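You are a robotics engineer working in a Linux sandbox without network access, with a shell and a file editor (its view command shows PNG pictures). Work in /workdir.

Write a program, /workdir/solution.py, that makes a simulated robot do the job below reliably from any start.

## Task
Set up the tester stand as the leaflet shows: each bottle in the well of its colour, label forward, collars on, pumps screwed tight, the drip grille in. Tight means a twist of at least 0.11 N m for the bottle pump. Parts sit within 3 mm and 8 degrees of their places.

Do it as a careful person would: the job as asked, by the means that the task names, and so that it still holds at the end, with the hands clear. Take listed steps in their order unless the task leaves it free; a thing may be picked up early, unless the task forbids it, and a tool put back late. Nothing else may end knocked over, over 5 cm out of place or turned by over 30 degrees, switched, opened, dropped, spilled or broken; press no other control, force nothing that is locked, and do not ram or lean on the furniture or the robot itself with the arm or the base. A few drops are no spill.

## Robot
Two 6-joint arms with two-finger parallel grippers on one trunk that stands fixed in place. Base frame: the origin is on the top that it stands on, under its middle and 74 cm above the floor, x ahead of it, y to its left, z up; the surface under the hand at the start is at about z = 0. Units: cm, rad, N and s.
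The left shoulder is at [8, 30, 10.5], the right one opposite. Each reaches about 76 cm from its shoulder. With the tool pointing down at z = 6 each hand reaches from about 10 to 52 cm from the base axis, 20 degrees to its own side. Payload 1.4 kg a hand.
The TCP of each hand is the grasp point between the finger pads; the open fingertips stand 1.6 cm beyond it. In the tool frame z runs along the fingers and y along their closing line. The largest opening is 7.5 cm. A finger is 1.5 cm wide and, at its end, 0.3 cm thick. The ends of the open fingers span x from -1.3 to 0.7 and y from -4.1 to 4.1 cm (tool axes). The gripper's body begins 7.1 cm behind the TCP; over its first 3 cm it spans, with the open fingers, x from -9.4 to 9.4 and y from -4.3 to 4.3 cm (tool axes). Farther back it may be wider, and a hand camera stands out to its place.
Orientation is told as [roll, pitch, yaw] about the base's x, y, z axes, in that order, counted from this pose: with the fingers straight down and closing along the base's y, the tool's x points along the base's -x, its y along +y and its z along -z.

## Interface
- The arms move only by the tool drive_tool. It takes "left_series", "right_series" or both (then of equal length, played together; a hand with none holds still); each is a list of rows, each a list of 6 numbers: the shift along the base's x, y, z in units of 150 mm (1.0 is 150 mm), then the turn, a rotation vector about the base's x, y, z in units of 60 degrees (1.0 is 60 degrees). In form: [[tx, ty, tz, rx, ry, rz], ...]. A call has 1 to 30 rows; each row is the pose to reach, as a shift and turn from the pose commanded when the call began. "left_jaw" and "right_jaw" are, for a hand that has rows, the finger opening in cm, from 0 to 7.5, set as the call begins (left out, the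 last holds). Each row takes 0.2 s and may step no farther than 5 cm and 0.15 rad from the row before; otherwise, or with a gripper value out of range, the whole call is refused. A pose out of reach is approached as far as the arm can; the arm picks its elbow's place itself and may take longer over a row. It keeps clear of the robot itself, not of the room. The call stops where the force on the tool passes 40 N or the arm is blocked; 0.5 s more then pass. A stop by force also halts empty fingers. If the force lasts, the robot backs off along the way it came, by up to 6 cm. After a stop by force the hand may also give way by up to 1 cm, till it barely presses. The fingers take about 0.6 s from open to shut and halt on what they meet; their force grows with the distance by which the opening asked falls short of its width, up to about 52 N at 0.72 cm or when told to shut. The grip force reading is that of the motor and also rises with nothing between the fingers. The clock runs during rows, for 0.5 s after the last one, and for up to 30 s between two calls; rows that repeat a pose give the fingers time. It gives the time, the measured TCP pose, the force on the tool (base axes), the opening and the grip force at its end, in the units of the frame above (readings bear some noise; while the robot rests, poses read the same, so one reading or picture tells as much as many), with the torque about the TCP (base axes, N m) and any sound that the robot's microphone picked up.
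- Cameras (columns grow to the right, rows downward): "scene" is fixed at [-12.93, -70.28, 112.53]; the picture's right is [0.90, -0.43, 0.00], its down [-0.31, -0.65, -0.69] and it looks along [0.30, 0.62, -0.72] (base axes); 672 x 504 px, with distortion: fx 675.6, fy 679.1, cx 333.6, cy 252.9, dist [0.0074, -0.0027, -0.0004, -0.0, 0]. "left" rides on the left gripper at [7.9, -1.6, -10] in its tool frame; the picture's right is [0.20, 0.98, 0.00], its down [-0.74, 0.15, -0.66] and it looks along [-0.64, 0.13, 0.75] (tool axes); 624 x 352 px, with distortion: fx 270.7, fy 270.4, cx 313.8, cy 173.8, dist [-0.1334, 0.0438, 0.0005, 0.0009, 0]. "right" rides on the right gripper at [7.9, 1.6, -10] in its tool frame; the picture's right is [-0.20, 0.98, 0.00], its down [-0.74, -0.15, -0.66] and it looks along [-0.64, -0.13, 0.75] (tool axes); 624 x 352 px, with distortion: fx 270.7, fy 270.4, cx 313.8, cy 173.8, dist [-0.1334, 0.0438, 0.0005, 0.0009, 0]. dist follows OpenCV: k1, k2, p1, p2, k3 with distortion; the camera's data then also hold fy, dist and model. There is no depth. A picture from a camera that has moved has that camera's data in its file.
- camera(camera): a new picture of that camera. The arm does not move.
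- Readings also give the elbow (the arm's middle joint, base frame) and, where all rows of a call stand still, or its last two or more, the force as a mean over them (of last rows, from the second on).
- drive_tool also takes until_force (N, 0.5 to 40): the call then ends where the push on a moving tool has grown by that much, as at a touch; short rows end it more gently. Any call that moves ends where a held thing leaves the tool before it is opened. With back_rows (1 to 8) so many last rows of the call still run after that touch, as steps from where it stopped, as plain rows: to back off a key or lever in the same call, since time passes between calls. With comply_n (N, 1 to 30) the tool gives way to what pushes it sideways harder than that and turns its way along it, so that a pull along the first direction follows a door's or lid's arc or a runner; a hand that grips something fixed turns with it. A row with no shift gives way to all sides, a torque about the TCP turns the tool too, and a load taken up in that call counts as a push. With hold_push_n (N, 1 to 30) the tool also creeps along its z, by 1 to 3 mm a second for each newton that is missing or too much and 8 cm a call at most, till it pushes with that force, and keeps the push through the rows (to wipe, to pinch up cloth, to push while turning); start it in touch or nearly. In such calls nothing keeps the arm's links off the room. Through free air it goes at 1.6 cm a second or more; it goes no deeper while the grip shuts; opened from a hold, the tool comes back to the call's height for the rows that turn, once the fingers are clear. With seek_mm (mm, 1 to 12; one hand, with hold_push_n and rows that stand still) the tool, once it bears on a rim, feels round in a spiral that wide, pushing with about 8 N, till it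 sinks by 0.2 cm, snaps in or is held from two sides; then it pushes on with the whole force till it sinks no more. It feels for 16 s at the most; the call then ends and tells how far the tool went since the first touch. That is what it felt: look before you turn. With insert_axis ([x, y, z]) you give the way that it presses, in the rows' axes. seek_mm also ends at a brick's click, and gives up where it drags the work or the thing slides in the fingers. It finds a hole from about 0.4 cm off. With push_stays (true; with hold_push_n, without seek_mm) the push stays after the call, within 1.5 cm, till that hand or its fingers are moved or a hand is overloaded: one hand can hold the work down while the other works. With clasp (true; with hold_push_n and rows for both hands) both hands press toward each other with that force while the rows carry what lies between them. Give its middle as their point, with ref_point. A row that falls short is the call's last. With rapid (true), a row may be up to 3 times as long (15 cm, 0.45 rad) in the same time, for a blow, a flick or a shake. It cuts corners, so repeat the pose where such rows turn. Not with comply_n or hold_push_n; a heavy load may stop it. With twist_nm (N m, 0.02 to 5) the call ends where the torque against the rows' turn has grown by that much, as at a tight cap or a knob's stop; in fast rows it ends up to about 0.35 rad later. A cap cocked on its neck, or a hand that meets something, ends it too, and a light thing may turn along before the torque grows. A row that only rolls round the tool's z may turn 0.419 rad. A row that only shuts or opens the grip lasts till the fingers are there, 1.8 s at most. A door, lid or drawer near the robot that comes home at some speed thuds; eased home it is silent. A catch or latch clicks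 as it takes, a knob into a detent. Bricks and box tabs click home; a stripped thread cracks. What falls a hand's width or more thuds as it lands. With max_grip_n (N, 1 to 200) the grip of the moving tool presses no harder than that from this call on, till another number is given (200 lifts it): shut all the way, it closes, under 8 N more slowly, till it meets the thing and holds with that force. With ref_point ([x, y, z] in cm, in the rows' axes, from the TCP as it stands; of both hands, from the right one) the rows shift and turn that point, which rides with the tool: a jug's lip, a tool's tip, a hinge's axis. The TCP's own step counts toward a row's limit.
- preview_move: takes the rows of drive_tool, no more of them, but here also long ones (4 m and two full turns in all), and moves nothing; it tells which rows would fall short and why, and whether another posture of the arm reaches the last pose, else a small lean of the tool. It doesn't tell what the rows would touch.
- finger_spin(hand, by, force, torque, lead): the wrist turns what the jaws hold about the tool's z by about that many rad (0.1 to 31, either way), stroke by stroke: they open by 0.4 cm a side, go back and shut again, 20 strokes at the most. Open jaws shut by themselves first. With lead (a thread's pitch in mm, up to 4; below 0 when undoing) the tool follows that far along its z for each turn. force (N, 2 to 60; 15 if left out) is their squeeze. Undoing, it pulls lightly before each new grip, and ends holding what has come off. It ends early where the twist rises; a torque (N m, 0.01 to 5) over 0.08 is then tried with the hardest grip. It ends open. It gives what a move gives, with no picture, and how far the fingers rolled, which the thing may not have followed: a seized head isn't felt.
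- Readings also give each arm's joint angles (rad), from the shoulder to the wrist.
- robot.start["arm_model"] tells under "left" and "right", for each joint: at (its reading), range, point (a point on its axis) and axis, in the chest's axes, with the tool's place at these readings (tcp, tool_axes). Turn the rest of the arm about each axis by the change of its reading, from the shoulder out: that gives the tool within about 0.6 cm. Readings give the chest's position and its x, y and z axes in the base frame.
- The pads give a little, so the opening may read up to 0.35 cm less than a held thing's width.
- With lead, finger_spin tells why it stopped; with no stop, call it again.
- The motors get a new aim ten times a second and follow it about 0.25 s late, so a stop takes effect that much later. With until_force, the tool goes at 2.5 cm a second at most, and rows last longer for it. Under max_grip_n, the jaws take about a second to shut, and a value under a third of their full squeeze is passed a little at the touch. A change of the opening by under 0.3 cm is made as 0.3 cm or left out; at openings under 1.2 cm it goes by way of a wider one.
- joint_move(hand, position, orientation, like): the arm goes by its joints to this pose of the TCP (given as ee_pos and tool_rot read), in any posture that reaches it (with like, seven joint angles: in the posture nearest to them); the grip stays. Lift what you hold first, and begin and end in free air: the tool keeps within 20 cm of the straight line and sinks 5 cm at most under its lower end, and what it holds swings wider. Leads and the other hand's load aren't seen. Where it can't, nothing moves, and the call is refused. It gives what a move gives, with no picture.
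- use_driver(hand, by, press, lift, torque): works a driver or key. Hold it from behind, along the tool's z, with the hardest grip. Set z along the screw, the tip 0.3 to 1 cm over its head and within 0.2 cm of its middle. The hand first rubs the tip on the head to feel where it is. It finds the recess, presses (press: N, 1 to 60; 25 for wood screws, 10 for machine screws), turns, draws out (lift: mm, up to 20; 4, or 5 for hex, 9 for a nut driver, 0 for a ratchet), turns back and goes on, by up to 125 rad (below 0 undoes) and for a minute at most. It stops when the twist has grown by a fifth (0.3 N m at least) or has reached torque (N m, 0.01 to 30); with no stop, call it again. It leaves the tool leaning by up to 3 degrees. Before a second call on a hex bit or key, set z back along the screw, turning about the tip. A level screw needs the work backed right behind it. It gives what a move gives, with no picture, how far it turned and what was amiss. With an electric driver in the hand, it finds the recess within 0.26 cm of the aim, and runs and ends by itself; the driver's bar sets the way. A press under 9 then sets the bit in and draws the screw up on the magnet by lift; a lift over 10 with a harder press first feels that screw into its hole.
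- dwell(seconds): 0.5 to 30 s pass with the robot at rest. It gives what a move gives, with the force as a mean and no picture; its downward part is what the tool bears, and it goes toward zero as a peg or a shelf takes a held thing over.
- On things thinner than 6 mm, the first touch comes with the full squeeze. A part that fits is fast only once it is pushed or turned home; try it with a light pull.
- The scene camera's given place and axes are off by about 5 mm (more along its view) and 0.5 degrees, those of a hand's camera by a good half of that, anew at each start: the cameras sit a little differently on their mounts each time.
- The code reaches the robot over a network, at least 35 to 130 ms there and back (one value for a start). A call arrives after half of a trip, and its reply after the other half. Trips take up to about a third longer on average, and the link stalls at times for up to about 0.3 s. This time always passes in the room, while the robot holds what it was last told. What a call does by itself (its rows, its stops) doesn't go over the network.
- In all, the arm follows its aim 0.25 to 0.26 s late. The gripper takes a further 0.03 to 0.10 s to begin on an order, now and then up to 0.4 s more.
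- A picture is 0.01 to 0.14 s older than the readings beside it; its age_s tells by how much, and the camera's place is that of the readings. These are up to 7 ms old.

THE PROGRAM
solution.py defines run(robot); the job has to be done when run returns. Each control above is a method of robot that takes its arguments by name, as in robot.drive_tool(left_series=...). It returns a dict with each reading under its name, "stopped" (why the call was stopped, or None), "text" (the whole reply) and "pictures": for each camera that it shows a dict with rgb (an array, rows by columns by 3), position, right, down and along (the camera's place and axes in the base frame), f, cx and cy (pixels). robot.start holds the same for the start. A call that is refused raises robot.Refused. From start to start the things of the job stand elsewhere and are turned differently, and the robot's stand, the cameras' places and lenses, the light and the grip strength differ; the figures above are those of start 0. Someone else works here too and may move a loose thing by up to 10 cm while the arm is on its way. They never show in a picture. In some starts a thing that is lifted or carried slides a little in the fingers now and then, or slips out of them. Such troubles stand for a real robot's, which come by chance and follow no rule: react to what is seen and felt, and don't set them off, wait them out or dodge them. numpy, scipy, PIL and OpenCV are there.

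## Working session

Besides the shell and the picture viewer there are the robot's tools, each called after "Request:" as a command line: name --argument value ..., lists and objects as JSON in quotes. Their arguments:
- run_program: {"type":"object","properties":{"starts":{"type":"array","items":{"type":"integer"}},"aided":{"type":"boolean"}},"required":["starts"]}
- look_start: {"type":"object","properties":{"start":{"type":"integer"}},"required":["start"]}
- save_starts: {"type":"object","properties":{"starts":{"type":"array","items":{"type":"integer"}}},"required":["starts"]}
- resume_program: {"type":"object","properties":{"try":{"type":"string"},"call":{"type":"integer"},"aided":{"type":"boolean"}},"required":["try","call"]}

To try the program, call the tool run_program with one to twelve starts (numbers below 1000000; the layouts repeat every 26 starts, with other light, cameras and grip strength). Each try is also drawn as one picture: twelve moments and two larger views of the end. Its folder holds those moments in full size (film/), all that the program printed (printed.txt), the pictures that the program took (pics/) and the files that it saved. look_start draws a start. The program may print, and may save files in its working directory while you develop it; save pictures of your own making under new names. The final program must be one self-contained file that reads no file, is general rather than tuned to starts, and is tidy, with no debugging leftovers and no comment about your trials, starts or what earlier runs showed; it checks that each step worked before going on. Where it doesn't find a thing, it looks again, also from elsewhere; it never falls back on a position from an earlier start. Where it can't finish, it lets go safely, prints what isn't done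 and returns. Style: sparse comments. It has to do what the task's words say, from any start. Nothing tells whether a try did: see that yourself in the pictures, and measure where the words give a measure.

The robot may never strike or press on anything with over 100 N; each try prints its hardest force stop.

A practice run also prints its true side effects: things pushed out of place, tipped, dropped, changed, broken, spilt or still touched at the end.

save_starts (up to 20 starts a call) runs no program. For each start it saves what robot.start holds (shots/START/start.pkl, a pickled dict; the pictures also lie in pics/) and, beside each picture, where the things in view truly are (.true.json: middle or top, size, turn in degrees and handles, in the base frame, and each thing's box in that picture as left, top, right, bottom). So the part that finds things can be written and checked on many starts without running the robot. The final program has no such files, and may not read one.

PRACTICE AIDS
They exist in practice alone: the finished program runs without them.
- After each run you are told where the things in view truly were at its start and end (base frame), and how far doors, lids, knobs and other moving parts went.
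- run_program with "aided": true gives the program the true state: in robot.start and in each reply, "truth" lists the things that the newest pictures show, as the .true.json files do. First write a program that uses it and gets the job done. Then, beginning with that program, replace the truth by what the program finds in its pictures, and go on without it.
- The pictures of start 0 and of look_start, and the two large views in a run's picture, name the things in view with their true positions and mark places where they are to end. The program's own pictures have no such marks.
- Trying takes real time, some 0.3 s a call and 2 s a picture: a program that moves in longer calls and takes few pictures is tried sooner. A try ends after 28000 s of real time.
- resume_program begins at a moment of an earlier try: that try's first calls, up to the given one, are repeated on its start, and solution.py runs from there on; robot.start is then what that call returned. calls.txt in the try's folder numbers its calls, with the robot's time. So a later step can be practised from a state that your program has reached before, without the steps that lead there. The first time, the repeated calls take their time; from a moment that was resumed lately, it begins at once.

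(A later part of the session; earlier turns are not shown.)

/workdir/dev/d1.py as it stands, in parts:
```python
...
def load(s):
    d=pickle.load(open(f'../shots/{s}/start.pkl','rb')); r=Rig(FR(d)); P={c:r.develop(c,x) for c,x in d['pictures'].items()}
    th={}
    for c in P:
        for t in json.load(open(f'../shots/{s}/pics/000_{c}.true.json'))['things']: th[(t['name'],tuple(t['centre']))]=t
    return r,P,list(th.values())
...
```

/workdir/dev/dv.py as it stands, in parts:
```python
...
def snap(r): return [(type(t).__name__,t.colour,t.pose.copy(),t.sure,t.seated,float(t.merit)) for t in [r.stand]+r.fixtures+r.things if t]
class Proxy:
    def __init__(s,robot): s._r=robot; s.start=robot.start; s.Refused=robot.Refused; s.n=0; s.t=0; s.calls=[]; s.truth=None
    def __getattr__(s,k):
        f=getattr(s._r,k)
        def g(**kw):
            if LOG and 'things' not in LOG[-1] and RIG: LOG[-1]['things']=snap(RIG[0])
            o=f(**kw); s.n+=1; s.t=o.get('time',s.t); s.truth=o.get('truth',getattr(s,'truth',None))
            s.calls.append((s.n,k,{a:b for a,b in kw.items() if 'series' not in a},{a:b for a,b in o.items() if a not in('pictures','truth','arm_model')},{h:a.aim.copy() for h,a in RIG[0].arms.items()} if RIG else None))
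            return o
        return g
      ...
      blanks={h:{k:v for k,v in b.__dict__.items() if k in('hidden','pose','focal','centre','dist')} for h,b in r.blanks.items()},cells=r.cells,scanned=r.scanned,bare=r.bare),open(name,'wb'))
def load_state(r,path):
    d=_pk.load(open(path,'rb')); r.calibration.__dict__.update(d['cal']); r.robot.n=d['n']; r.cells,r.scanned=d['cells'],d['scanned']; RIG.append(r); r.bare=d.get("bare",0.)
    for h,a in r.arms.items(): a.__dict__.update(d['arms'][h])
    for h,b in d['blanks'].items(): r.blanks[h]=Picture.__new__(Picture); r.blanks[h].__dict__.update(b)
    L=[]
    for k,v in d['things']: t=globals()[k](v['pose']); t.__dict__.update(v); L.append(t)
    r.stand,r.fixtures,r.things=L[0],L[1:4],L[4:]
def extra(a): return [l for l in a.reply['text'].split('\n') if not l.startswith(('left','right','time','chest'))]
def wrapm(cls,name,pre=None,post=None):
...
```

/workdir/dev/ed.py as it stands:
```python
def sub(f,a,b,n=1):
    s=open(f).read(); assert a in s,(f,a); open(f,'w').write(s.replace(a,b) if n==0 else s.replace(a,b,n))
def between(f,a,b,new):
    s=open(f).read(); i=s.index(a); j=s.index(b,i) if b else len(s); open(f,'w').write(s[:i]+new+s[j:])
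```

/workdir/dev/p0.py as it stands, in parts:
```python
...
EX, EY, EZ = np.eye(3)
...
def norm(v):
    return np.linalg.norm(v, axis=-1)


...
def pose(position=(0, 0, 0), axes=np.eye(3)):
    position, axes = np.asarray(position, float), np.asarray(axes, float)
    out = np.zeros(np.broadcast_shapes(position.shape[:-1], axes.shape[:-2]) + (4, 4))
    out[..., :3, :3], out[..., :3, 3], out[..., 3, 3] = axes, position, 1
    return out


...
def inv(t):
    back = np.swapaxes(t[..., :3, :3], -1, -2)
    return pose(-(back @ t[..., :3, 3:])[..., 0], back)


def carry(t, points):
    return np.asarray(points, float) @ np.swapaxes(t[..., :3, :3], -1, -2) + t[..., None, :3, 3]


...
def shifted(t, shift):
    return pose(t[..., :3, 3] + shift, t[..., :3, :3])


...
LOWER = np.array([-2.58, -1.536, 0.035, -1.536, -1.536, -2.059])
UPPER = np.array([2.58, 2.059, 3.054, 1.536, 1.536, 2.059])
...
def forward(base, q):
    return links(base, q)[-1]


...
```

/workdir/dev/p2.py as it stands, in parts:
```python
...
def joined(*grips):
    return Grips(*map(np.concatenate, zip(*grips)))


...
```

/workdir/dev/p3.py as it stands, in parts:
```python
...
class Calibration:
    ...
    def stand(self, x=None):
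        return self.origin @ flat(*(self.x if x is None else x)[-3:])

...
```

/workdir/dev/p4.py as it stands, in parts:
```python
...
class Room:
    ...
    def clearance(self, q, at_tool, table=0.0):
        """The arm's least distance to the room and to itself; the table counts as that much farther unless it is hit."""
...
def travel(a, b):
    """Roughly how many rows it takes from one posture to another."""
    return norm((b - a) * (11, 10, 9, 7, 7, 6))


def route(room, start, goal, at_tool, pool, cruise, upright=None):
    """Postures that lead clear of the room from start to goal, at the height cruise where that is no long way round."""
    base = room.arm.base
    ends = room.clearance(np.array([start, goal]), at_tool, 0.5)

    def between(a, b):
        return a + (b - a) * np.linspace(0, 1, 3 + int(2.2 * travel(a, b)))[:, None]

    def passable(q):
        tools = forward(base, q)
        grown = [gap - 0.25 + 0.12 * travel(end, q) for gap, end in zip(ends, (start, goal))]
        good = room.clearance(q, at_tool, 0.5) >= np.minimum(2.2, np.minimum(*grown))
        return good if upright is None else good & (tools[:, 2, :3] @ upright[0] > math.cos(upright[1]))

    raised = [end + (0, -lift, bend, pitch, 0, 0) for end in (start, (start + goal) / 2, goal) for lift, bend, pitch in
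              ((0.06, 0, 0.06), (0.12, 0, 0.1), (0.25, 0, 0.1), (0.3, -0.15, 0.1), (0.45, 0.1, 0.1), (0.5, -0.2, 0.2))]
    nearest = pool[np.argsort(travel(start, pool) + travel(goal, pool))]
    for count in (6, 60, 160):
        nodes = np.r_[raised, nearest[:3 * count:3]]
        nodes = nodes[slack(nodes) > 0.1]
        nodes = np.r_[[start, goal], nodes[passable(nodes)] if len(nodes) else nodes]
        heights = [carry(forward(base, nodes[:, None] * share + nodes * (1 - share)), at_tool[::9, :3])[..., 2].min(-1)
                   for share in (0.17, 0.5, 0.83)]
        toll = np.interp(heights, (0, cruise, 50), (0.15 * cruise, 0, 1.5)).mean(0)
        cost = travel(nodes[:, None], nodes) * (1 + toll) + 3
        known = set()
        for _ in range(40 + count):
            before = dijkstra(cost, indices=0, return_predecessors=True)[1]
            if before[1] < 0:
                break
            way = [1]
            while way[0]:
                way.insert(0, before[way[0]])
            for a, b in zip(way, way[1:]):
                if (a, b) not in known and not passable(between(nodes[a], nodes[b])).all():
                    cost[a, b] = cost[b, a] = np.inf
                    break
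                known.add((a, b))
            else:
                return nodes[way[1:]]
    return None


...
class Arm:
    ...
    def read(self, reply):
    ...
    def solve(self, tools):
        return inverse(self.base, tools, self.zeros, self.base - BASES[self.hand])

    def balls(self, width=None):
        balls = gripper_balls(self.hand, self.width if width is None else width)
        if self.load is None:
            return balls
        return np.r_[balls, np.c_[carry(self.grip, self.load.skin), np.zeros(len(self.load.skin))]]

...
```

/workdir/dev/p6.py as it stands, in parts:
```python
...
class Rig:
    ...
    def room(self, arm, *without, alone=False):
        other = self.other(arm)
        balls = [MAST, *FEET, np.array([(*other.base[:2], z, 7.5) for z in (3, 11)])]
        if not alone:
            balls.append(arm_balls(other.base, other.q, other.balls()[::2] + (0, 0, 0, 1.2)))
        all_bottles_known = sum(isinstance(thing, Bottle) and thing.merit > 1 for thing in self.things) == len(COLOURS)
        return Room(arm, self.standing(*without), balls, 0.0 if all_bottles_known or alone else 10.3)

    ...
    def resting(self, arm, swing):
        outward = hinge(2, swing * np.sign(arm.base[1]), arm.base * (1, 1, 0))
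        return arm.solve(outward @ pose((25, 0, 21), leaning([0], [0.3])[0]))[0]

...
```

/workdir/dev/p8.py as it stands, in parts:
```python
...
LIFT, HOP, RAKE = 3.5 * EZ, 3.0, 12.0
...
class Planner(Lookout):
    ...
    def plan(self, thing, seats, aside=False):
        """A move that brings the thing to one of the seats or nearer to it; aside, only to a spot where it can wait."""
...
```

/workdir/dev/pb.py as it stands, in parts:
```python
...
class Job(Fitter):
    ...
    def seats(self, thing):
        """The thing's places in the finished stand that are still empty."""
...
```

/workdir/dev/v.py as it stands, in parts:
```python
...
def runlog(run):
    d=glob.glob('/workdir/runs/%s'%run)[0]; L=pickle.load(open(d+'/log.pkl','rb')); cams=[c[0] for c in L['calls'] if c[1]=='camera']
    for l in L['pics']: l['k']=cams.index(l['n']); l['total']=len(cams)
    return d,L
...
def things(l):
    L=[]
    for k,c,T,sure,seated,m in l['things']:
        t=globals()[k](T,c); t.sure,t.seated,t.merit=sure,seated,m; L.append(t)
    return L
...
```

```bash
cd /workdir/dev; cat > /tmp/e.py <<'EOF'
from ed import *
sub('p4.py','''def route(room,''','''def between(a, b):
    return a + (b - a) * np.linspace(0, 1, 3 + int(2.2 * travel(a, b)))[:, None]


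def grown_route(start, goal, pool, passable):
    """Grows a tree of free moves from either end, toward random postures and toward each other, until they meet."""
    random, trees = np.random.default_rng(), ([[start]], [[goal]])

    def extend(tree, aim, most):
        branch = tree[travel(np.array([branch[-1] for branch in tree]), aim).argmin()]
        steps = between(branch[-1], aim)[1:]
        free = np.r_[passable(steps[:most]), False].argmin()
        if free > 1:
            branch = branch + [steps[-1 if free == len(steps) else int(0.7 * free) - 1]]
            tree.append(branch)
        return branch, free == len(steps)

    for k in range(1200):
        aim = random.choice(pool) if k % 4 > 1 else random.uniform(LOWER + 0.12, UPPER - 0.12)
        own, _ = extend(trees[k % 2], aim, 16)
        other, met = extend(trees[1 - k % 2], own[-1], 40)
        if met:
            rest, way = (other + own[-2::-1] if k % 2 else own + other[-2::-1])[1:], [start]
            while rest:
                skip = next(j for j in reversed(range(len(rest))) if not j or passable(between(way[-1], rest[j])).all())
                way, rest = way + [rest[skip]], rest[skip + 1:]
            return np.array(way[1:])
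    return None


def route(room,''')
sub('p4.py','''    def between(a, b):
        return a + (b - a) * np.linspace(0, 1, 3 + int(2.2 * travel(a, b)))[:, None]

    def passable''','''    def passable''')
sub('p4.py','''                return nodes[way[1:]]
    return None''','''                return nodes[way[1:]]
    return grown_route(start, goal, pool, passable)''')
EOF
PYTHONPATH=.:$PYTHONPATH python /tmp/e.py; awk 'length>124' p?.py
cat > /tmp/a4.py <<'EOF'
from v import *
import time
class R:
    Refused=Exception
    def __init__(s,st): s.start=st; s.n=0
exec(open('dv.py').read().split('class Proxy')[0]); src=open('dv.py').read(); exec(src[src.index('def load_state'):src.index('def extra')])
import lib
G=route.__globals__; _g=G['grown_route']; used=[]
def gr(*a): used.append(1); return _g(*a)
G['grown_route']=gr
for run,N in [('044_start3019',(83,109,130,152)),('043_start2012',(493,613)),('044_start3018',(326,478)),('043_start3029',(485,)),('043_start77',(582,)),('036_start2005',(83,))]:
    j=Job(R(pickle.load(open('../shots/22/start.pkl','rb')))); load_state(j,'../runs/%s/s0.pkl'%run); d,L=runlog(run)
    for n in N:
        l=[l for l in L['pics'] if l['n']<=n][-1]; TH=things(l); j.stand,j.fixtures,j.things=TH[0],TH[1:5],TH[5:]; j.calibration.x=l['x']
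        if not l['grip']: print(run,n,'no load'); continue
        a=j.arms[l['cam']]; a.reading=l['q']; a.width=l['width']; a.grip=l['grip'][a.hand]; a.load=t=min(j.things,key=lambda t:norm((t.pose-l['tool']@a.grip)[:3,3])); a.error=np.eye(4); t.label=2
        o=j.other(a); o.load=None; o.reading=j.resting(o,.8)-o.zeros
        m=j.plan(t,j.seats(t)); above=shifted(j.stand.pose@m.target,t.hover*EZ if m.final else LIFT); goal=a.solve(above@inv(a.grip))[0]
        for k in range(3):
            used.clear(); t0=time.time(); w=route(j.room(a),a.q,goal,a.balls(),j.pools[a.hand],5)
            if w is not None:
                path=np.concatenate([between(x,y) for x,y in zip([a.q,*w],w)]); low=carry(forward(a.base,path),a.balls()[:,:3])[...,2].min(1)
            print(run,n,t,m.final,'tree' if used else 'prm','%.1fs'%(time.time()-t0),None if w is None else (len(w),round(sum(travel(x,y) for x,y in zip([a.q,*w],w))),np.percentile(low,[10,30,50,100]).round()))
            if not used: break
EOF
PYTHONPATH=.:$PYTHONPATH timeout 560 python /tmp/a4.py
```

```text
044_start3019 83 grille True tree 6.7s None
044_start3019 83 grille True tree 1.5s (4, 30, array([ 7., 15., 25., 48.]))
044_start3019 83 grille True tree 6.7s None
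044_start3019 109 grille True tree 6.3s None
044_start3019 109 grille True tree 6.4s None
044_start3019 109 grille True tree 7.0s None
044_start3019 130 grille True tree 6.7s None
044_start3019 130 grille True tree 6.7s None
044_start3019 130 grille True tree 6.8s None
044_start3019 152 grille True tree 7.2s None
044_start3019 152 grille True tree 6.9s None
044_start3019 152 grille True tree 7.3s None
043_start2012 493 pump False prm 1.4s (3, 26, array([ 4.,  6., 11., 18.]))
043_start2012 613 pump False tree 2.0s (3, 32, array([ 3.,  7., 14., 18.]))
043_start2012 613 pump False tree 2.0s (3, 35, array([ 6., 10., 16., 32.]))
043_start2012 613 pump False tree 1.9s (4, 28, array([ 6., 14., 19., 25.]))
044_start3018 326 no load
044_start3018 478 pump False prm 0.0s (2, 15, array([ 4.,  6.,  8., 13.]))
043_start3029 485 no load
043_start77 582 pump False prm 1.2s (2, 28, array([ 5.,  7.,  9., 16.]))
036_start2005 83 grille True tree 7.0s None
036_start2005 83 grille True tree 6.7s None
036_start2005 83 grille True tree 6.8s None
```

```bash
cd /workdir/dev; cat > /tmp/a5.py <<'EOF'
exec(open('/tmp/a4.py').read().split('for run,N')[0])
run,n='044_start3019',109
j=Job(R(pickle.load(open('../shots/22/start.pkl','rb')))); load_state(j,'../runs/%s/s0.pkl'%run); d,L=runlog(run)
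l=[l for l in L['pics'] if l['n']<=n][-1]; TH=things(l); j.stand,j.fixtures,j.things=TH[0],TH[1:5],TH[5:]; j.calibration.x=l['x']
a=j.arms[l['cam']]; a.reading=l['q']; a.width=l['width']; a.grip=l['grip'][a.hand]; a.load=t=min(j.things,key=lambda t:norm((t.pose-l['tool']@a.grip)[:3,3])); a.error=np.eye(4)
o=j.other(a); o.load=None; o.reading=j.resting(o,.8)-o.zeros
room=j.room(a); print(a.q,room.ground,len(a.balls()))
rnd=np.random.default_rng(0); Q=rnd.uniform(LOWER+.12,UPPER-.12,(4000,6))
C=[]
for q0 in np.arange(-2.5,-.9,.15):
    Q[:,0]=q0; c=room.clearance(Q,a.balls(),.5); C.append(c); print('%.2f'%q0,[(c>m).mean().round(3) for m in (2.2,1.5,.8)])
c=np.min(C,0); print([(c>m).sum() for m in (2.2,1.5,.8)])
for k in np.argsort(-c)[:12]:
    q=Q[k].copy(); q[0]=0; T=forward(a.base,q); print(c[k].round(1),q.round(2),(T[:3,3]-a.base*(1,1,0)).round(),T[:3,2].round(1))
EOF
PYTHONPATH=.:$PYTHONPATH timeout 560 python /tmp/a5.py; grep "#8[0-9]\|#9[0-9]\|#1[01][0-9]" ../runs/036_start2005/out.txt | cut -c1-120 | head -30
```

```text
[-2.316 -0.076  2.129  0.95   0.08  -0.486] 0.0 163
-2.50 [np.float64(0.367), np.float64(0.384), np.float64(0.403)]
-2.35 [np.float64(0.231), np.float64(0.28), np.float64(0.339)]
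-2.20 [np.float64(0.178), np.float64(0.199), np.float64(0.213)]
-2.05 [np.float64(0.167), np.float64(0.192), np.float64(0.208)]
-1.90 [np.float64(0.17), np.float64(0.197), np.float64(0.222)]
-1.75 [np.float64(0.21), np.float64(0.244), np.float64(0.276)]
-1.60 [np.float64(0.254), np.float64(0.289), np.float64(0.319)]
-1.45 [np.float64(0.291), np.float64(0.322), np.float64(0.353)]
-1.30 [np.float64(0.34), np.float64(0.379), np.float64(0.415)]
-1.15 [np.float64(0.381), np.float64(0.424), np.float64(0.466)]
-1.00 [np.float64(0.427), np.float64(0.474), np.float64(0.513)]
[np.int64(485), np.int64(559), np.int64(631)]
4.0 [ 0.   -0.86  2.15 -0.74  1.06  1.21] [12. 17. 49.] [0.3 0.9 0.4]
4.0 [ 0.   -0.18  0.85 -0.65  0.04 -0.71] [11. -2. 83.] [0. 0. 1.]
4.0 [ 0.   -0.38  0.81 -0.22 -0.33 -0.61] [ 5. -8. 81.] [ 0.2 -0.3  0.9]
4.0 [ 0.   -0.    0.41 -1.04  1.05  1.64] [-1. 17. 71.] [-0.3  0.9  0.4]
4.0 [ 0.   -0.43  0.9   0.54  0.15  1.1 ] [18.  6. 69.] [0.8 0.1 0.5]
4.0 [ 0.   -0.79  1.42  0.75 -0.31 -1.53] [14. -9. 56.] [ 0.9 -0.3  0.2]
4.0 [ 0.   -0.25  0.45 -0.89  0.65 -0.06] [-15.  10.  80.] [-0.5  0.6  0.6]
4.0 [ 0.   -0.07  0.5  -0.5  -0.17  0.93] [ 6.  1. 86.] [-0.1 -0.2  1. ]
4.0 [ 0.   -0.09  0.55  0.38 -0.51  1.33] [24. -4. 76.] [ 0.7 -0.5  0.6]
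4.0 [ 0.   -0.49  0.97  0.38 -0.78  0.08] [ 13. -11.  68.] [ 0.5 -0.7  0.5]
4.0 [ 0.   -0.6   1.19  0.47  0.38  0.6 ] [17.  8. 63.] [0.8 0.4 0.4]
4.0 [ 0.   -0.29  0.73 -0.02  0.01 -0.71] [12. -3. 81.] [0.4 0.  0.9]
#83   held w 3.55 q 0.88 (-0.07 -0.04 -0.01|0.1 0.3 0.1)
#83 PUT grille left cost 1.1 lean 8 open 5.9 FINAL t 218
#83 TROUBLE the left arm finds no free way 
#84 PUT grille left cost 1.1 lean 8 open 5.9 FINAL t 221
#84 TROUBLE the left arm finds no free way 
#85 PUT grille left cost 1.1 lean 8 open 5.9 FINAL t 224
#93   hover (-0.03 -0.08 -0.04|-0.2 0.1 -0.1) S err (-0.05 0.06 0.03|-0.3 -0.0 -0.1)
#94   sink -0.3 True (0.03 0.02 -0.02|-0.0 -0.3 0.0) [1.1, -1.7, 5.0]
#97   SEAT grille True (0.01 0.06 0.06|0.8 0.0 -0.1)
#97 PICK blue bottle right cost 4.3 lean 36 open 6.0 FINAL [13. 17.  0.] t 238
#106   held w 3.59 q 0.72 (-0.07 0.05 -0.08|0.2 0.4 0.2)
#106 PUT blue bottle right cost 0.4 lean 36 open 6.0 FINAL t 257
#800   turn l -328 0.15 False wound 544 seen 147 TRUE [28.2, 3.2, 9.5] yaw 148.0 tilt 0
#808   turn l -169 0.15 False wound 707 seen -16 TRUE [27.7, 1.9, 9.3] yaw -14.0 tilt 0
#815   turn l -52 0.25 True wound 730 seen -39 TRUE [27.4, 2.0, 9.3] yaw -37.0 tilt 0
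#823   turn l -52 0.25 True wound 733 seen -42 TRUE [27.4, 2.0, 9.3] yaw -39.0 tilt 0
#824 TROUBLE no pump can be taken 
#824 PICK pump right cost 17.0 lean 7 open 2.0 spot [ 15. -21.] [40.  5.  1.] t 1239
#833   held w 0.74 q 0.72 (-0.20 0.04 -0.16|-1.3 1.2 -6.8)
#833 PUT pump right cost 4.7 lean 0 open 3.1 spot [ 22. -21.] t 1274
#839   sink -0.7 True (0.11 -0.38 -0.03|0.3 0.0 0.5) [-0.7, -0.4, 5.5]
#843 PICK pump right cost 6.6 lean 82 open 5.4 FINAL [ 30. -34.   1.] t 1289
#851   held w 2.96 q 0.76 (0.10 0.04 0.10|0.0 1.1 -0.5)
#851 PUT pump right cost 0.3 lean 81 open 5.4 FINAL t 1299
#857   hover (-0.13 0.15 -0.49|0.5 0.2 0.0)  err (0.00 -0.00 -0.00|0.0 -0.0 -0.0)
#860   sink 4.8 True (-0.08 -0.11 4.72|0.0 -0.4 -0.2) [-0.3, 0.1, 1.3]
#867   hover (-0.08 -0.03 -0.17|-0.3 -0.5 0.0)  err (0.06 0.17 0.17|0.0 -0.0 -0.0)
#868   sink -0.2 True (0.13 -0.14 0.23|-0.7 -0.5 -0.1) [-1.2, -1.2, 1.9]
#871   SEAT pump True (-0.02 -0.17 0.10|-4.0 -1.9 -1.1)
#883   turn l -713 0.15 False wound 189 seen -7 TRUE [22.0, 7.6, 9.8] yaw -5.0 tilt 0
```

```bash
cd /workdir/dev; cat > /tmp/a6.py <<'EOF'
exec(open('/tmp/a5.py').read().split('rnd=')[0])
m=j.plan(t,j.seats(t)); above=shifted(j.stand.pose@m.target,t.hover*EZ); goal=a.solve(above@inv(a.grip))[0]
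print('ends',room.clearance(np.array([a.q,goal]),a.balls(),.5),goal.round(2))
cap={}
def gr(s,g,pool,passable): cap['p']=passable
G['grown_route']=gr
route(room,a.q,goal,a.balls(),j.pools[a.hand],5); P=cap['p']
rnd=np.random.default_rng(0)
for e in (a.q,goal):
    fr=[np.r_[P(between(e,rnd.uniform(LOWER+.12,UPPER-.12))[1:17]),False].argmin() for _ in range(200)]; print(np.bincount(fr))
for up in (1,2,4,6,8,12,16,20):
    q,mg=a.solve(shifted(a.tool,up*EZ)); print(up,q.round(2),mg.round(2),room.clearance(q[None],a.balls(),.5).round(1),P(q[None]),round(travel(q,a.q),1))
EOF
PYTHONPATH=.:$PYTHONPATH timeout 560 python /tmp/a6.py
```

```text
[-2.316 -0.076  2.129  0.95   0.08  -0.486] 0.0 163
ends [2.236 0.747] [-1.02  0.57  1.31  1.13  0.03 -0.23]
[181   9   9   0   0   1]
[99 15  2  1  1  3  1  2  2  6  1  4  2  2  4  1 54]
1 [-2.32 -0.08  2.1   0.99  0.08 -0.49] 0.26 [2.2] [ True] 0.4
2 [-2.32 -0.09  2.06  1.03  0.08 -0.49] 0.26 [2.2] [ True] 0.8
4 [-2.32 -0.1   1.99  1.11  0.08 -0.49] 0.26 [1.6] [False] 1.7
6 [-2.32 -0.1   1.91  1.19  0.08 -0.49] 0.26 [1.3] [False] 2.6
8 [-2.32 -0.1   1.83  1.27  0.08 -0.49] 0.26 [1.1] [False] 3.5
12 [-2.32 -0.08  1.65  1.43  0.08 -0.49] 0.1 [0.7] [False] 5.5
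16 [-2.32 -0.03  1.44  1.59  0.08 -0.49] -0.06 [-0.] [False] 7.7
20 [-2.32  0.05  1.17  1.78  0.08 -0.49] -0.24 [-0.7] [False] 10.5
```

```bash
cd /workdir/dev; cat > /tmp/e.py <<'EOF'
from ed import *
between('p4.py','def grown_route(','def route(room,','''def grown_route(start, goal, pool, passable):
    """Grows a tree of short, free moves from either end, toward postures of the pool, until they can be joined."""
    random, trees = np.random.default_rng(), ([[start]], [[goal]])
    for k in range(240):
        own, other = trees[::-1] if k % 2 else trees
        tips, far_tips = (np.array([branch[-1] for branch in tree]) for tree in (own, other))
        aims = np.r_[random.choice(pool, 40), random.choice(far_tips, 8)]
        roots = np.where(np.arange(48) % 3, travel(tips[:, None], aims).argmin(0), random.integers(len(tips), size=48))
        moves = (aims - tips[roots]) * np.where(random.random(aims.shape) < 0.6, 1, 0.01)
        moves *= np.minimum(1.8 / (travel(moves, 0) + 1e-9), 1)[:, None]
        for share in (1, 0.5, 0.25, 0.75):
            free = passable(tips[roots] + share * moves)
            roots, moves = roots[free], moves[free]
        own += [own[root] + [tips[root] + move] for root, move in zip(roots, moves)]
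        if len(roots):
            spans = travel((tips[roots] + moves)[:, None], far_tips)
            i, j = np.unravel_index(spans.argmin(), spans.shape)
            if passable(between(own[len(tips) + i][-1], far_tips[j])).all():
                rest, way = (own[len(tips) + i] + other[j][::-1])[::-1 if k % 2 else 1][1:], [start]
                while rest:
                    skip = next(n for n in range(len(rest))[::-1] if not n or passable(between(way[-1], rest[n])).all())
                    way, rest = way + [rest[skip]], rest[skip + 1:]
                return np.array(way[1:])
    return None


''')
EOF
PYTHONPATH=.:$PYTHONPATH python /tmp/e.py; awk 'length>124' p?.py; PYTHONPATH=.:$PYTHONPATH timeout 560 python /tmp/a4.py
```

```text
044_start3019 83 grille True tree 4.3s (4, 38, array([ 7., 12., 13., 16.]))
044_start3019 83 grille True tree 3.2s (4, 30, array([ 5.,  8., 10., 13.]))
044_start3019 83 grille True tree 2.5s (7, 34, array([ 4., 13., 23., 40.]))
044_start3019 109 grille True tree 2.1s (5, 31, array([ 6., 10., 13., 16.]))
044_start3019 109 grille True tree 2.4s (7, 40, array([ 5.,  8.,  9., 16.]))
044_start3019 109 grille True tree 3.8s (6, 46, array([ 5.,  9., 12., 19.]))
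044_start3019 130 grille True tree 1.9s (6, 37, array([ 4.,  7., 10., 15.]))
044_start3019 130 grille True tree 2.7s (7, 47, array([ 6., 10., 11., 18.]))
044_start3019 130 grille True tree 3.9s (8, 45, array([ 4.,  8., 12., 23.]))
044_start3019 152 grille True tree 2.3s (4, 40, array([ 5.,  9., 13., 18.]))
044_start3019 152 grille True tree 2.4s (6, 39, array([ 5.,  8., 14., 29.]))
044_start3019 152 grille True tree 2.6s (5, 37, array([ 3.,  9., 15., 28.]))
043_start2012 493 pump False prm 1.3s (3, 26, array([ 4.,  6., 11., 18.]))
043_start2012 613 pump False tree 1.6s (5, 28, array([ 5.,  9., 13., 19.]))
043_start2012 613 pump False tree 1.6s (4, 28, array([ 3.,  5.,  8., 19.]))
043_start2012 613 pump False tree 1.6s (6, 27, array([ 3.,  6.,  9., 16.]))
044_start3018 326 no load
044_start3018 478 pump False prm 0.0s (2, 15, array([ 4.,  6.,  8., 13.]))
043_start3029 485 no load
043_start77 582 pump False prm 1.3s (2, 28, array([ 5.,  7.,  9., 16.]))
036_start2005 83 grille True tree 2.2s (5, 34, array([ 3.,  5.,  6., 11.]))
036_start2005 83 grille True tree 2.6s (5, 39, array([ 5.,  7.,  8., 10.]))
036_start2005 83 grille True tree 2.1s (3, 29, array([ 5.,  8., 10., 12.]))
```

```bash
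cd /workdir/dev; ls; wc -l p?.py; awk 'length>124' p?.py; cat mk.sh
```

```text
a1.py
a2.py
a3.py
a4.py
a4b.py
a5.py
a6.py
b1.py
b2.py
b3.py
b4.py
b5.py
b6.py
b7.py
b8.py
b9.py
ba0.py
bak19
bak20
bak21
bak23
bak30
bak34
bak35
bak41
bak42
bf.py
c1.py
c2.py
c3.py
c4.py
c5.py
c6.py
c7.py
c8.py
c9.py
cal.pkl
cal2.pkl
col.py
d1.py
d2.py
dr.py
dv.py
e1.py
e10.py
e11.py
e2.py
e3.py
e4.py
e5.py
e6.py
e7.py
e8.py
e9.py
ed.py
f1.py
f2.py
fix.pkl
g1.py
g2.py
g3.py
g4.py
g5.py
h1.py
h2.py
ins.py
k1.py
k2.py
kin0.py
lf.py
lf2.py
lib.py
m1.py
m2.py
m3.py
m4.py
m5.py
mk.sh
mont.py
n1.py
n2.py
n3.py
n4.py
o1.py
o2.py
p0.py
p1.py
p2.py
p3.py
p4.py
p5.py
p6.py
p7.py
p8.py
p9.py
pa.py
pb.py
pin.py
q.py
s1.py
s2.py
s3.py
sheet.py
sl.py
smoke.py
sp.py
sp2.py
st.py
stands.pkl
t1.py
t2.py
t3.py
tb.py
tr.py
u.py
v.py
w1.py
w2.py
w3.py
x0.py
x1.py
   185 p0.py
   328 p1.py
   456 p2.py
   128 p3.py
   281 p4.py
   269 p5.py
   252 p6.py
   330 p7.py
   250 p8.py
   234 p9.py
   120 pa.py
   254 pb.py
  3087 total
#!/bin/sh
cd /workdir/dev; cat p[0-9a-c].py > ../solution.py; for f in "$@"; do echo >> ../solution.py; echo >> ../solution.py; cat $f >> ../solution.py; done; python -m py_compile ../solution.py; rm -rf ../__pycache__
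```

```bash
cd /workdir/dev; mkdir bak43; cp p?.py bak43/; cat t3.py; echo ------; cat dv.py; echo -----; cat e7.py
```

```text
_work=Job.work
def _w(job):
    if not getattr(job,'edged',0):
        job.edged=1
        for c in job.of_kind(Collar):
            if not c.sure: continue
            R=pose(1.8*EZ)@hinge(1,PI/2)@pose(-.5*EZ)@hinge(2,np.arange(24)*PI/12)
            c.rests=lambda:R
            try:
                m=job.plan(c,job.seats(c),aside=True)
                if not m or m.cost>45: del c.rests; continue
                job.pick(m)
                job.put(m,None); del c.rests; job.doubt(c); c.pose=flat(*c.pose[:2,3])
                say('EDGED',[(x['centre'],x['tilt']) for x in job.robot.truth if 'collar' in x['name'] and x['tilt']>5])
            except Trouble as e:
                c.__dict__.pop('rests',0); job.recover(e)
            break
    _work(job)
Job.work=_w
------
import pickle as _pk, time as _time, traceback as _tb
np.set_printoptions(precision=3,suppress=True,linewidth=170)
LOG=[]; RIG=[]
def rel(T,G):
    d=step_between(G,T); return '(%.2f %.2f %.2f|%.1f %.1f %.1f)'%(*d[:3],*(d[3:]/DEG))
def snap(r): return [(type(t).__name__,t.colour,t.pose.copy(),t.sure,t.seated,float(t.merit)) for t in [r.stand]+r.fixtures+r.things if t]
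class Proxy:
    def __init__(s,robot): s._r=robot; s.start=robot.start; s.Refused=robot.Refused; s.n=0; s.t=0; s.calls=[]; s.truth=None
    def __getattr__(s,k):
        f=getattr(s._r,k)
        def g(**kw):
            if LOG and 'things' not in LOG[-1] and RIG: LOG[-1]['things']=snap(RIG[0])
            o=f(**kw); s.n+=1; s.t=o.get('time',s.t); s.truth=o.get('truth',getattr(s,'truth',None))
            s.calls.append((s.n,k,{a:b for a,b in kw.items() if 'series' not in a},{a:b for a,b in o.items() if a not in('pictures','truth','arm_model')},{h:a.aim.copy() for h,a in RIG[0].arms.items()} if RIG else None))
            return o
        return g
_look=Rig.look
def _lk(self,camera,*a):
    if not RIG: RIG.append(self)
    n=len(self.calibration.sightings); p=_look(self,camera,*a)
    LOG.append(dict(n=self.robot.n,cam=camera,pose=p.pose.copy(),tool=p.tool,q=p.q,width=p.width,hidden=np.packbits(p.hidden>.5),stand=len(self.calibration.sightings)>n,x=self.calibration.x.copy(),truth=self.robot.truth,grip={h:a.grip.copy() for h,a in self.arms.items() if a.load}))
    return p
Rig.look=_lk
def say(*a): print('#%d'%RIG[0].robot.n if RIG else '#',*a)
def dump():
    if LOG and RIG: LOG[-1].setdefault('things',snap(RIG[0]))
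    _pk.dump(dict(pics=LOG,calls=RIG[0].robot.calls if RIG else []),open('log.pkl','wb'))
def save_state(r,name):
    def plain(o): return {k:v for k,v in o.__dict__.items() if k not in('calibration','robot','skin','load','reply','tried')}
    _pk.dump(dict(n=r.robot.n,cal=plain(r.calibration),arms={h:plain(a) for h,a in r.arms.items()},things=[(type(t).__name__,plain(t)) for t in [r.stand]+r.fixtures+r.things],
      blanks={h:{k:v for k,v in b.__dict__.items() if k in('hidden','pose','focal','centre','dist')} for h,b in r.blanks.items()},cells=r.cells,scanned=r.scanned,bare=r.bare),open(name,'wb'))
def load_state(r,path):
    d=_pk.load(open(path,'rb')); r.calibration.__dict__.update(d['cal']); r.robot.n=d['n']; r.cells,r.scanned=d['cells'],d['scanned']; RIG.append(r); r.bare=d.get("bare",0.)
    for h,a in r.arms.items(): a.__dict__.update(d['arms'][h])
    for h,b in d['blanks'].items(): r.blanks[h]=Picture.__new__(Picture); r.blanks[h].__dict__.update(b)
    L=[]
    for k,v in d['things']: t=globals()[k](v['pose']); t.__dict__.update(v); L.append(t)
    r.stand,r.fixtures,r.things=L[0],L[1:4],L[4:]
def extra(a): return [l for l in a.reply['text'].split('\n') if not l.startswith(('left','right','time','chest'))]
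def wrapm(cls,name,pre=None,post=None):
    f=getattr(cls,name)
    def g(self,*a,**k):
        c=pre(self,*a,**k) if pre else None
        o=f(self,*a,**k)
        if post: post(self,o,c,*a,**k)
        return o
    setattr(cls,name,g)
def desc(m): return '%s %s cost %.1f lean %.0f open %.1f %s'%(m.thing,m.arm.hand,m.cost,math.asin(np.clip(-m.grip[2,0],-1,1))/DEG,m.opening,'FINAL' if m.final else 'spot %s'%m.target[:2,3].round())
wrapm(Hands,'pick',lambda s,m:say('PICK',desc(m),m.thing.pose[:3,3].round(),'t %.0f'%s.robot.t),lambda s,o,c,m:say('  held w %.2f q %.2f'%(m.arm.width,m.arm.sharp),rel(inv(m.arm.grip),m.grip)))
wrapm(Hands,'put',lambda s,m,b:say('PUT',desc(m),'t %.0f'%s.robot.t))
wrapm(Rig,'see_load',lambda s,a,p:a.grip,lambda s,o,g,a,p:(not o or norm(step_between(g,a.grip)*(1,1,1,9,9,9))>.45) and say('  load',o,'q %.2f'%a.sharp,rel(a.grip,g)))
wrapm(Hands,'hover',None,lambda s,o,c,a,t,b,h,w:say('  hover',rel(a.tool@a.grip,shifted(o,h*EZ)),'S' if LOG[-1]['stand'] else '','err',rel(a.tool,forward(a.base,a.q))))
wrapm(Hands,'sink',None,lambda s,o,c,a,seat,h:say('  sink %.1f'%h,o,rel(a.tool@a.grip,seat),a.reply[a.hand+'_contact_force']))
wrapm(Job,'in_seat',None,lambda s,o,c,t,p:say('  SEAT',t,o[0],rel(o[1],t.pose)))
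wrapm(Job,'work',lambda s:(say('work',s.robot.t,[(k.__name__,c) for k,c in s.missing()]),s.__dict__.get('saved') or save_state(s,'s0.pkl'),setattr(s,'saved',1)))
wrapm(Lookout,'doubt',lambda s,t:say('  doubt',t,t.pose[:3,3].round()))
wrapm(Job,'recover',lambda s,e:say('TROUBLE',str(e)[:110],'' if isinstance(e,Trouble) else 'CRASH '+_tb.format_exc()[-700:]))
def steps(r,n,until=lambda:False):
    bad=0
    for _ in range(n):
        if until() or not r.undone() or bad>5: break
        try: r.step()
        except Trouble as e: r.recover(e); bad+=1
def tp(r,p):
    T=[t for t in (r.robot.truth or []) if 'pump' in t['name']]
    if not T: return ''
    t=min(T,key=lambda t:norm(np.array(t['centre'])-p.centre)); return 'TRUE %s yaw %s tilt %s'%(t['centre'],t['yaw'],t['tilt'])
wrapm(Fitter,'turn_pump',None,lambda s,o,c,a,p,b,t,k:say('  turn',a.hand[0],'%.0f'%(t/DEG),k.twist,o,'wound %.0f'%(p.wound/DEG),'seen %.0f'%(wrap(yaw_of(p.pose)+PI/2)/DEG),tp(s,p)))
wrapm(Hands,'rake',lambda s,t:say('RAKE',t,t.centre.round(1),'t %.0f'%s.robot.t))
wrapm(Lookout,'refit',None,lambda s,o,c,t,p,*a:t.seated and say('  LAST',t,o and 'q %.2f share %.2f'%(o.quality,o.share)))
wrapm(Rig,'clear_fingers',lambda s,a,g,j:s.robot.n,lambda s,o,c,a,g,j:s.robot.n>c and say('  cleared',a.hand,j))
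-----
import sys as _sys, io as _io
_run=run
def run(robot):
    out=_sys.stdout; _sys.stdout=buf=_io.StringIO(); t0=_time.time(); c0=_time.process_time(); p=Proxy(robot)
    try: _run(p)
    except Exception: print('CRASH',_tb.format_exc()[-900:])
    _sys.stdout=out; s=buf.getvalue(); open('out.txt','w').write(s)
    print(s.strip().split('\n')[-1][:200],'troubles',s.count('TROUBLE'),'crash',s.count('CRASH'),'t %d wall %d cpu %d'%(p.t,_time.time()-t0,_time.process_time()-c0))
    dump()
_unm=unmoved
def unmoved(*a):
    o=_unm(*a)
    if not o: say('  notstill')
    return o
```

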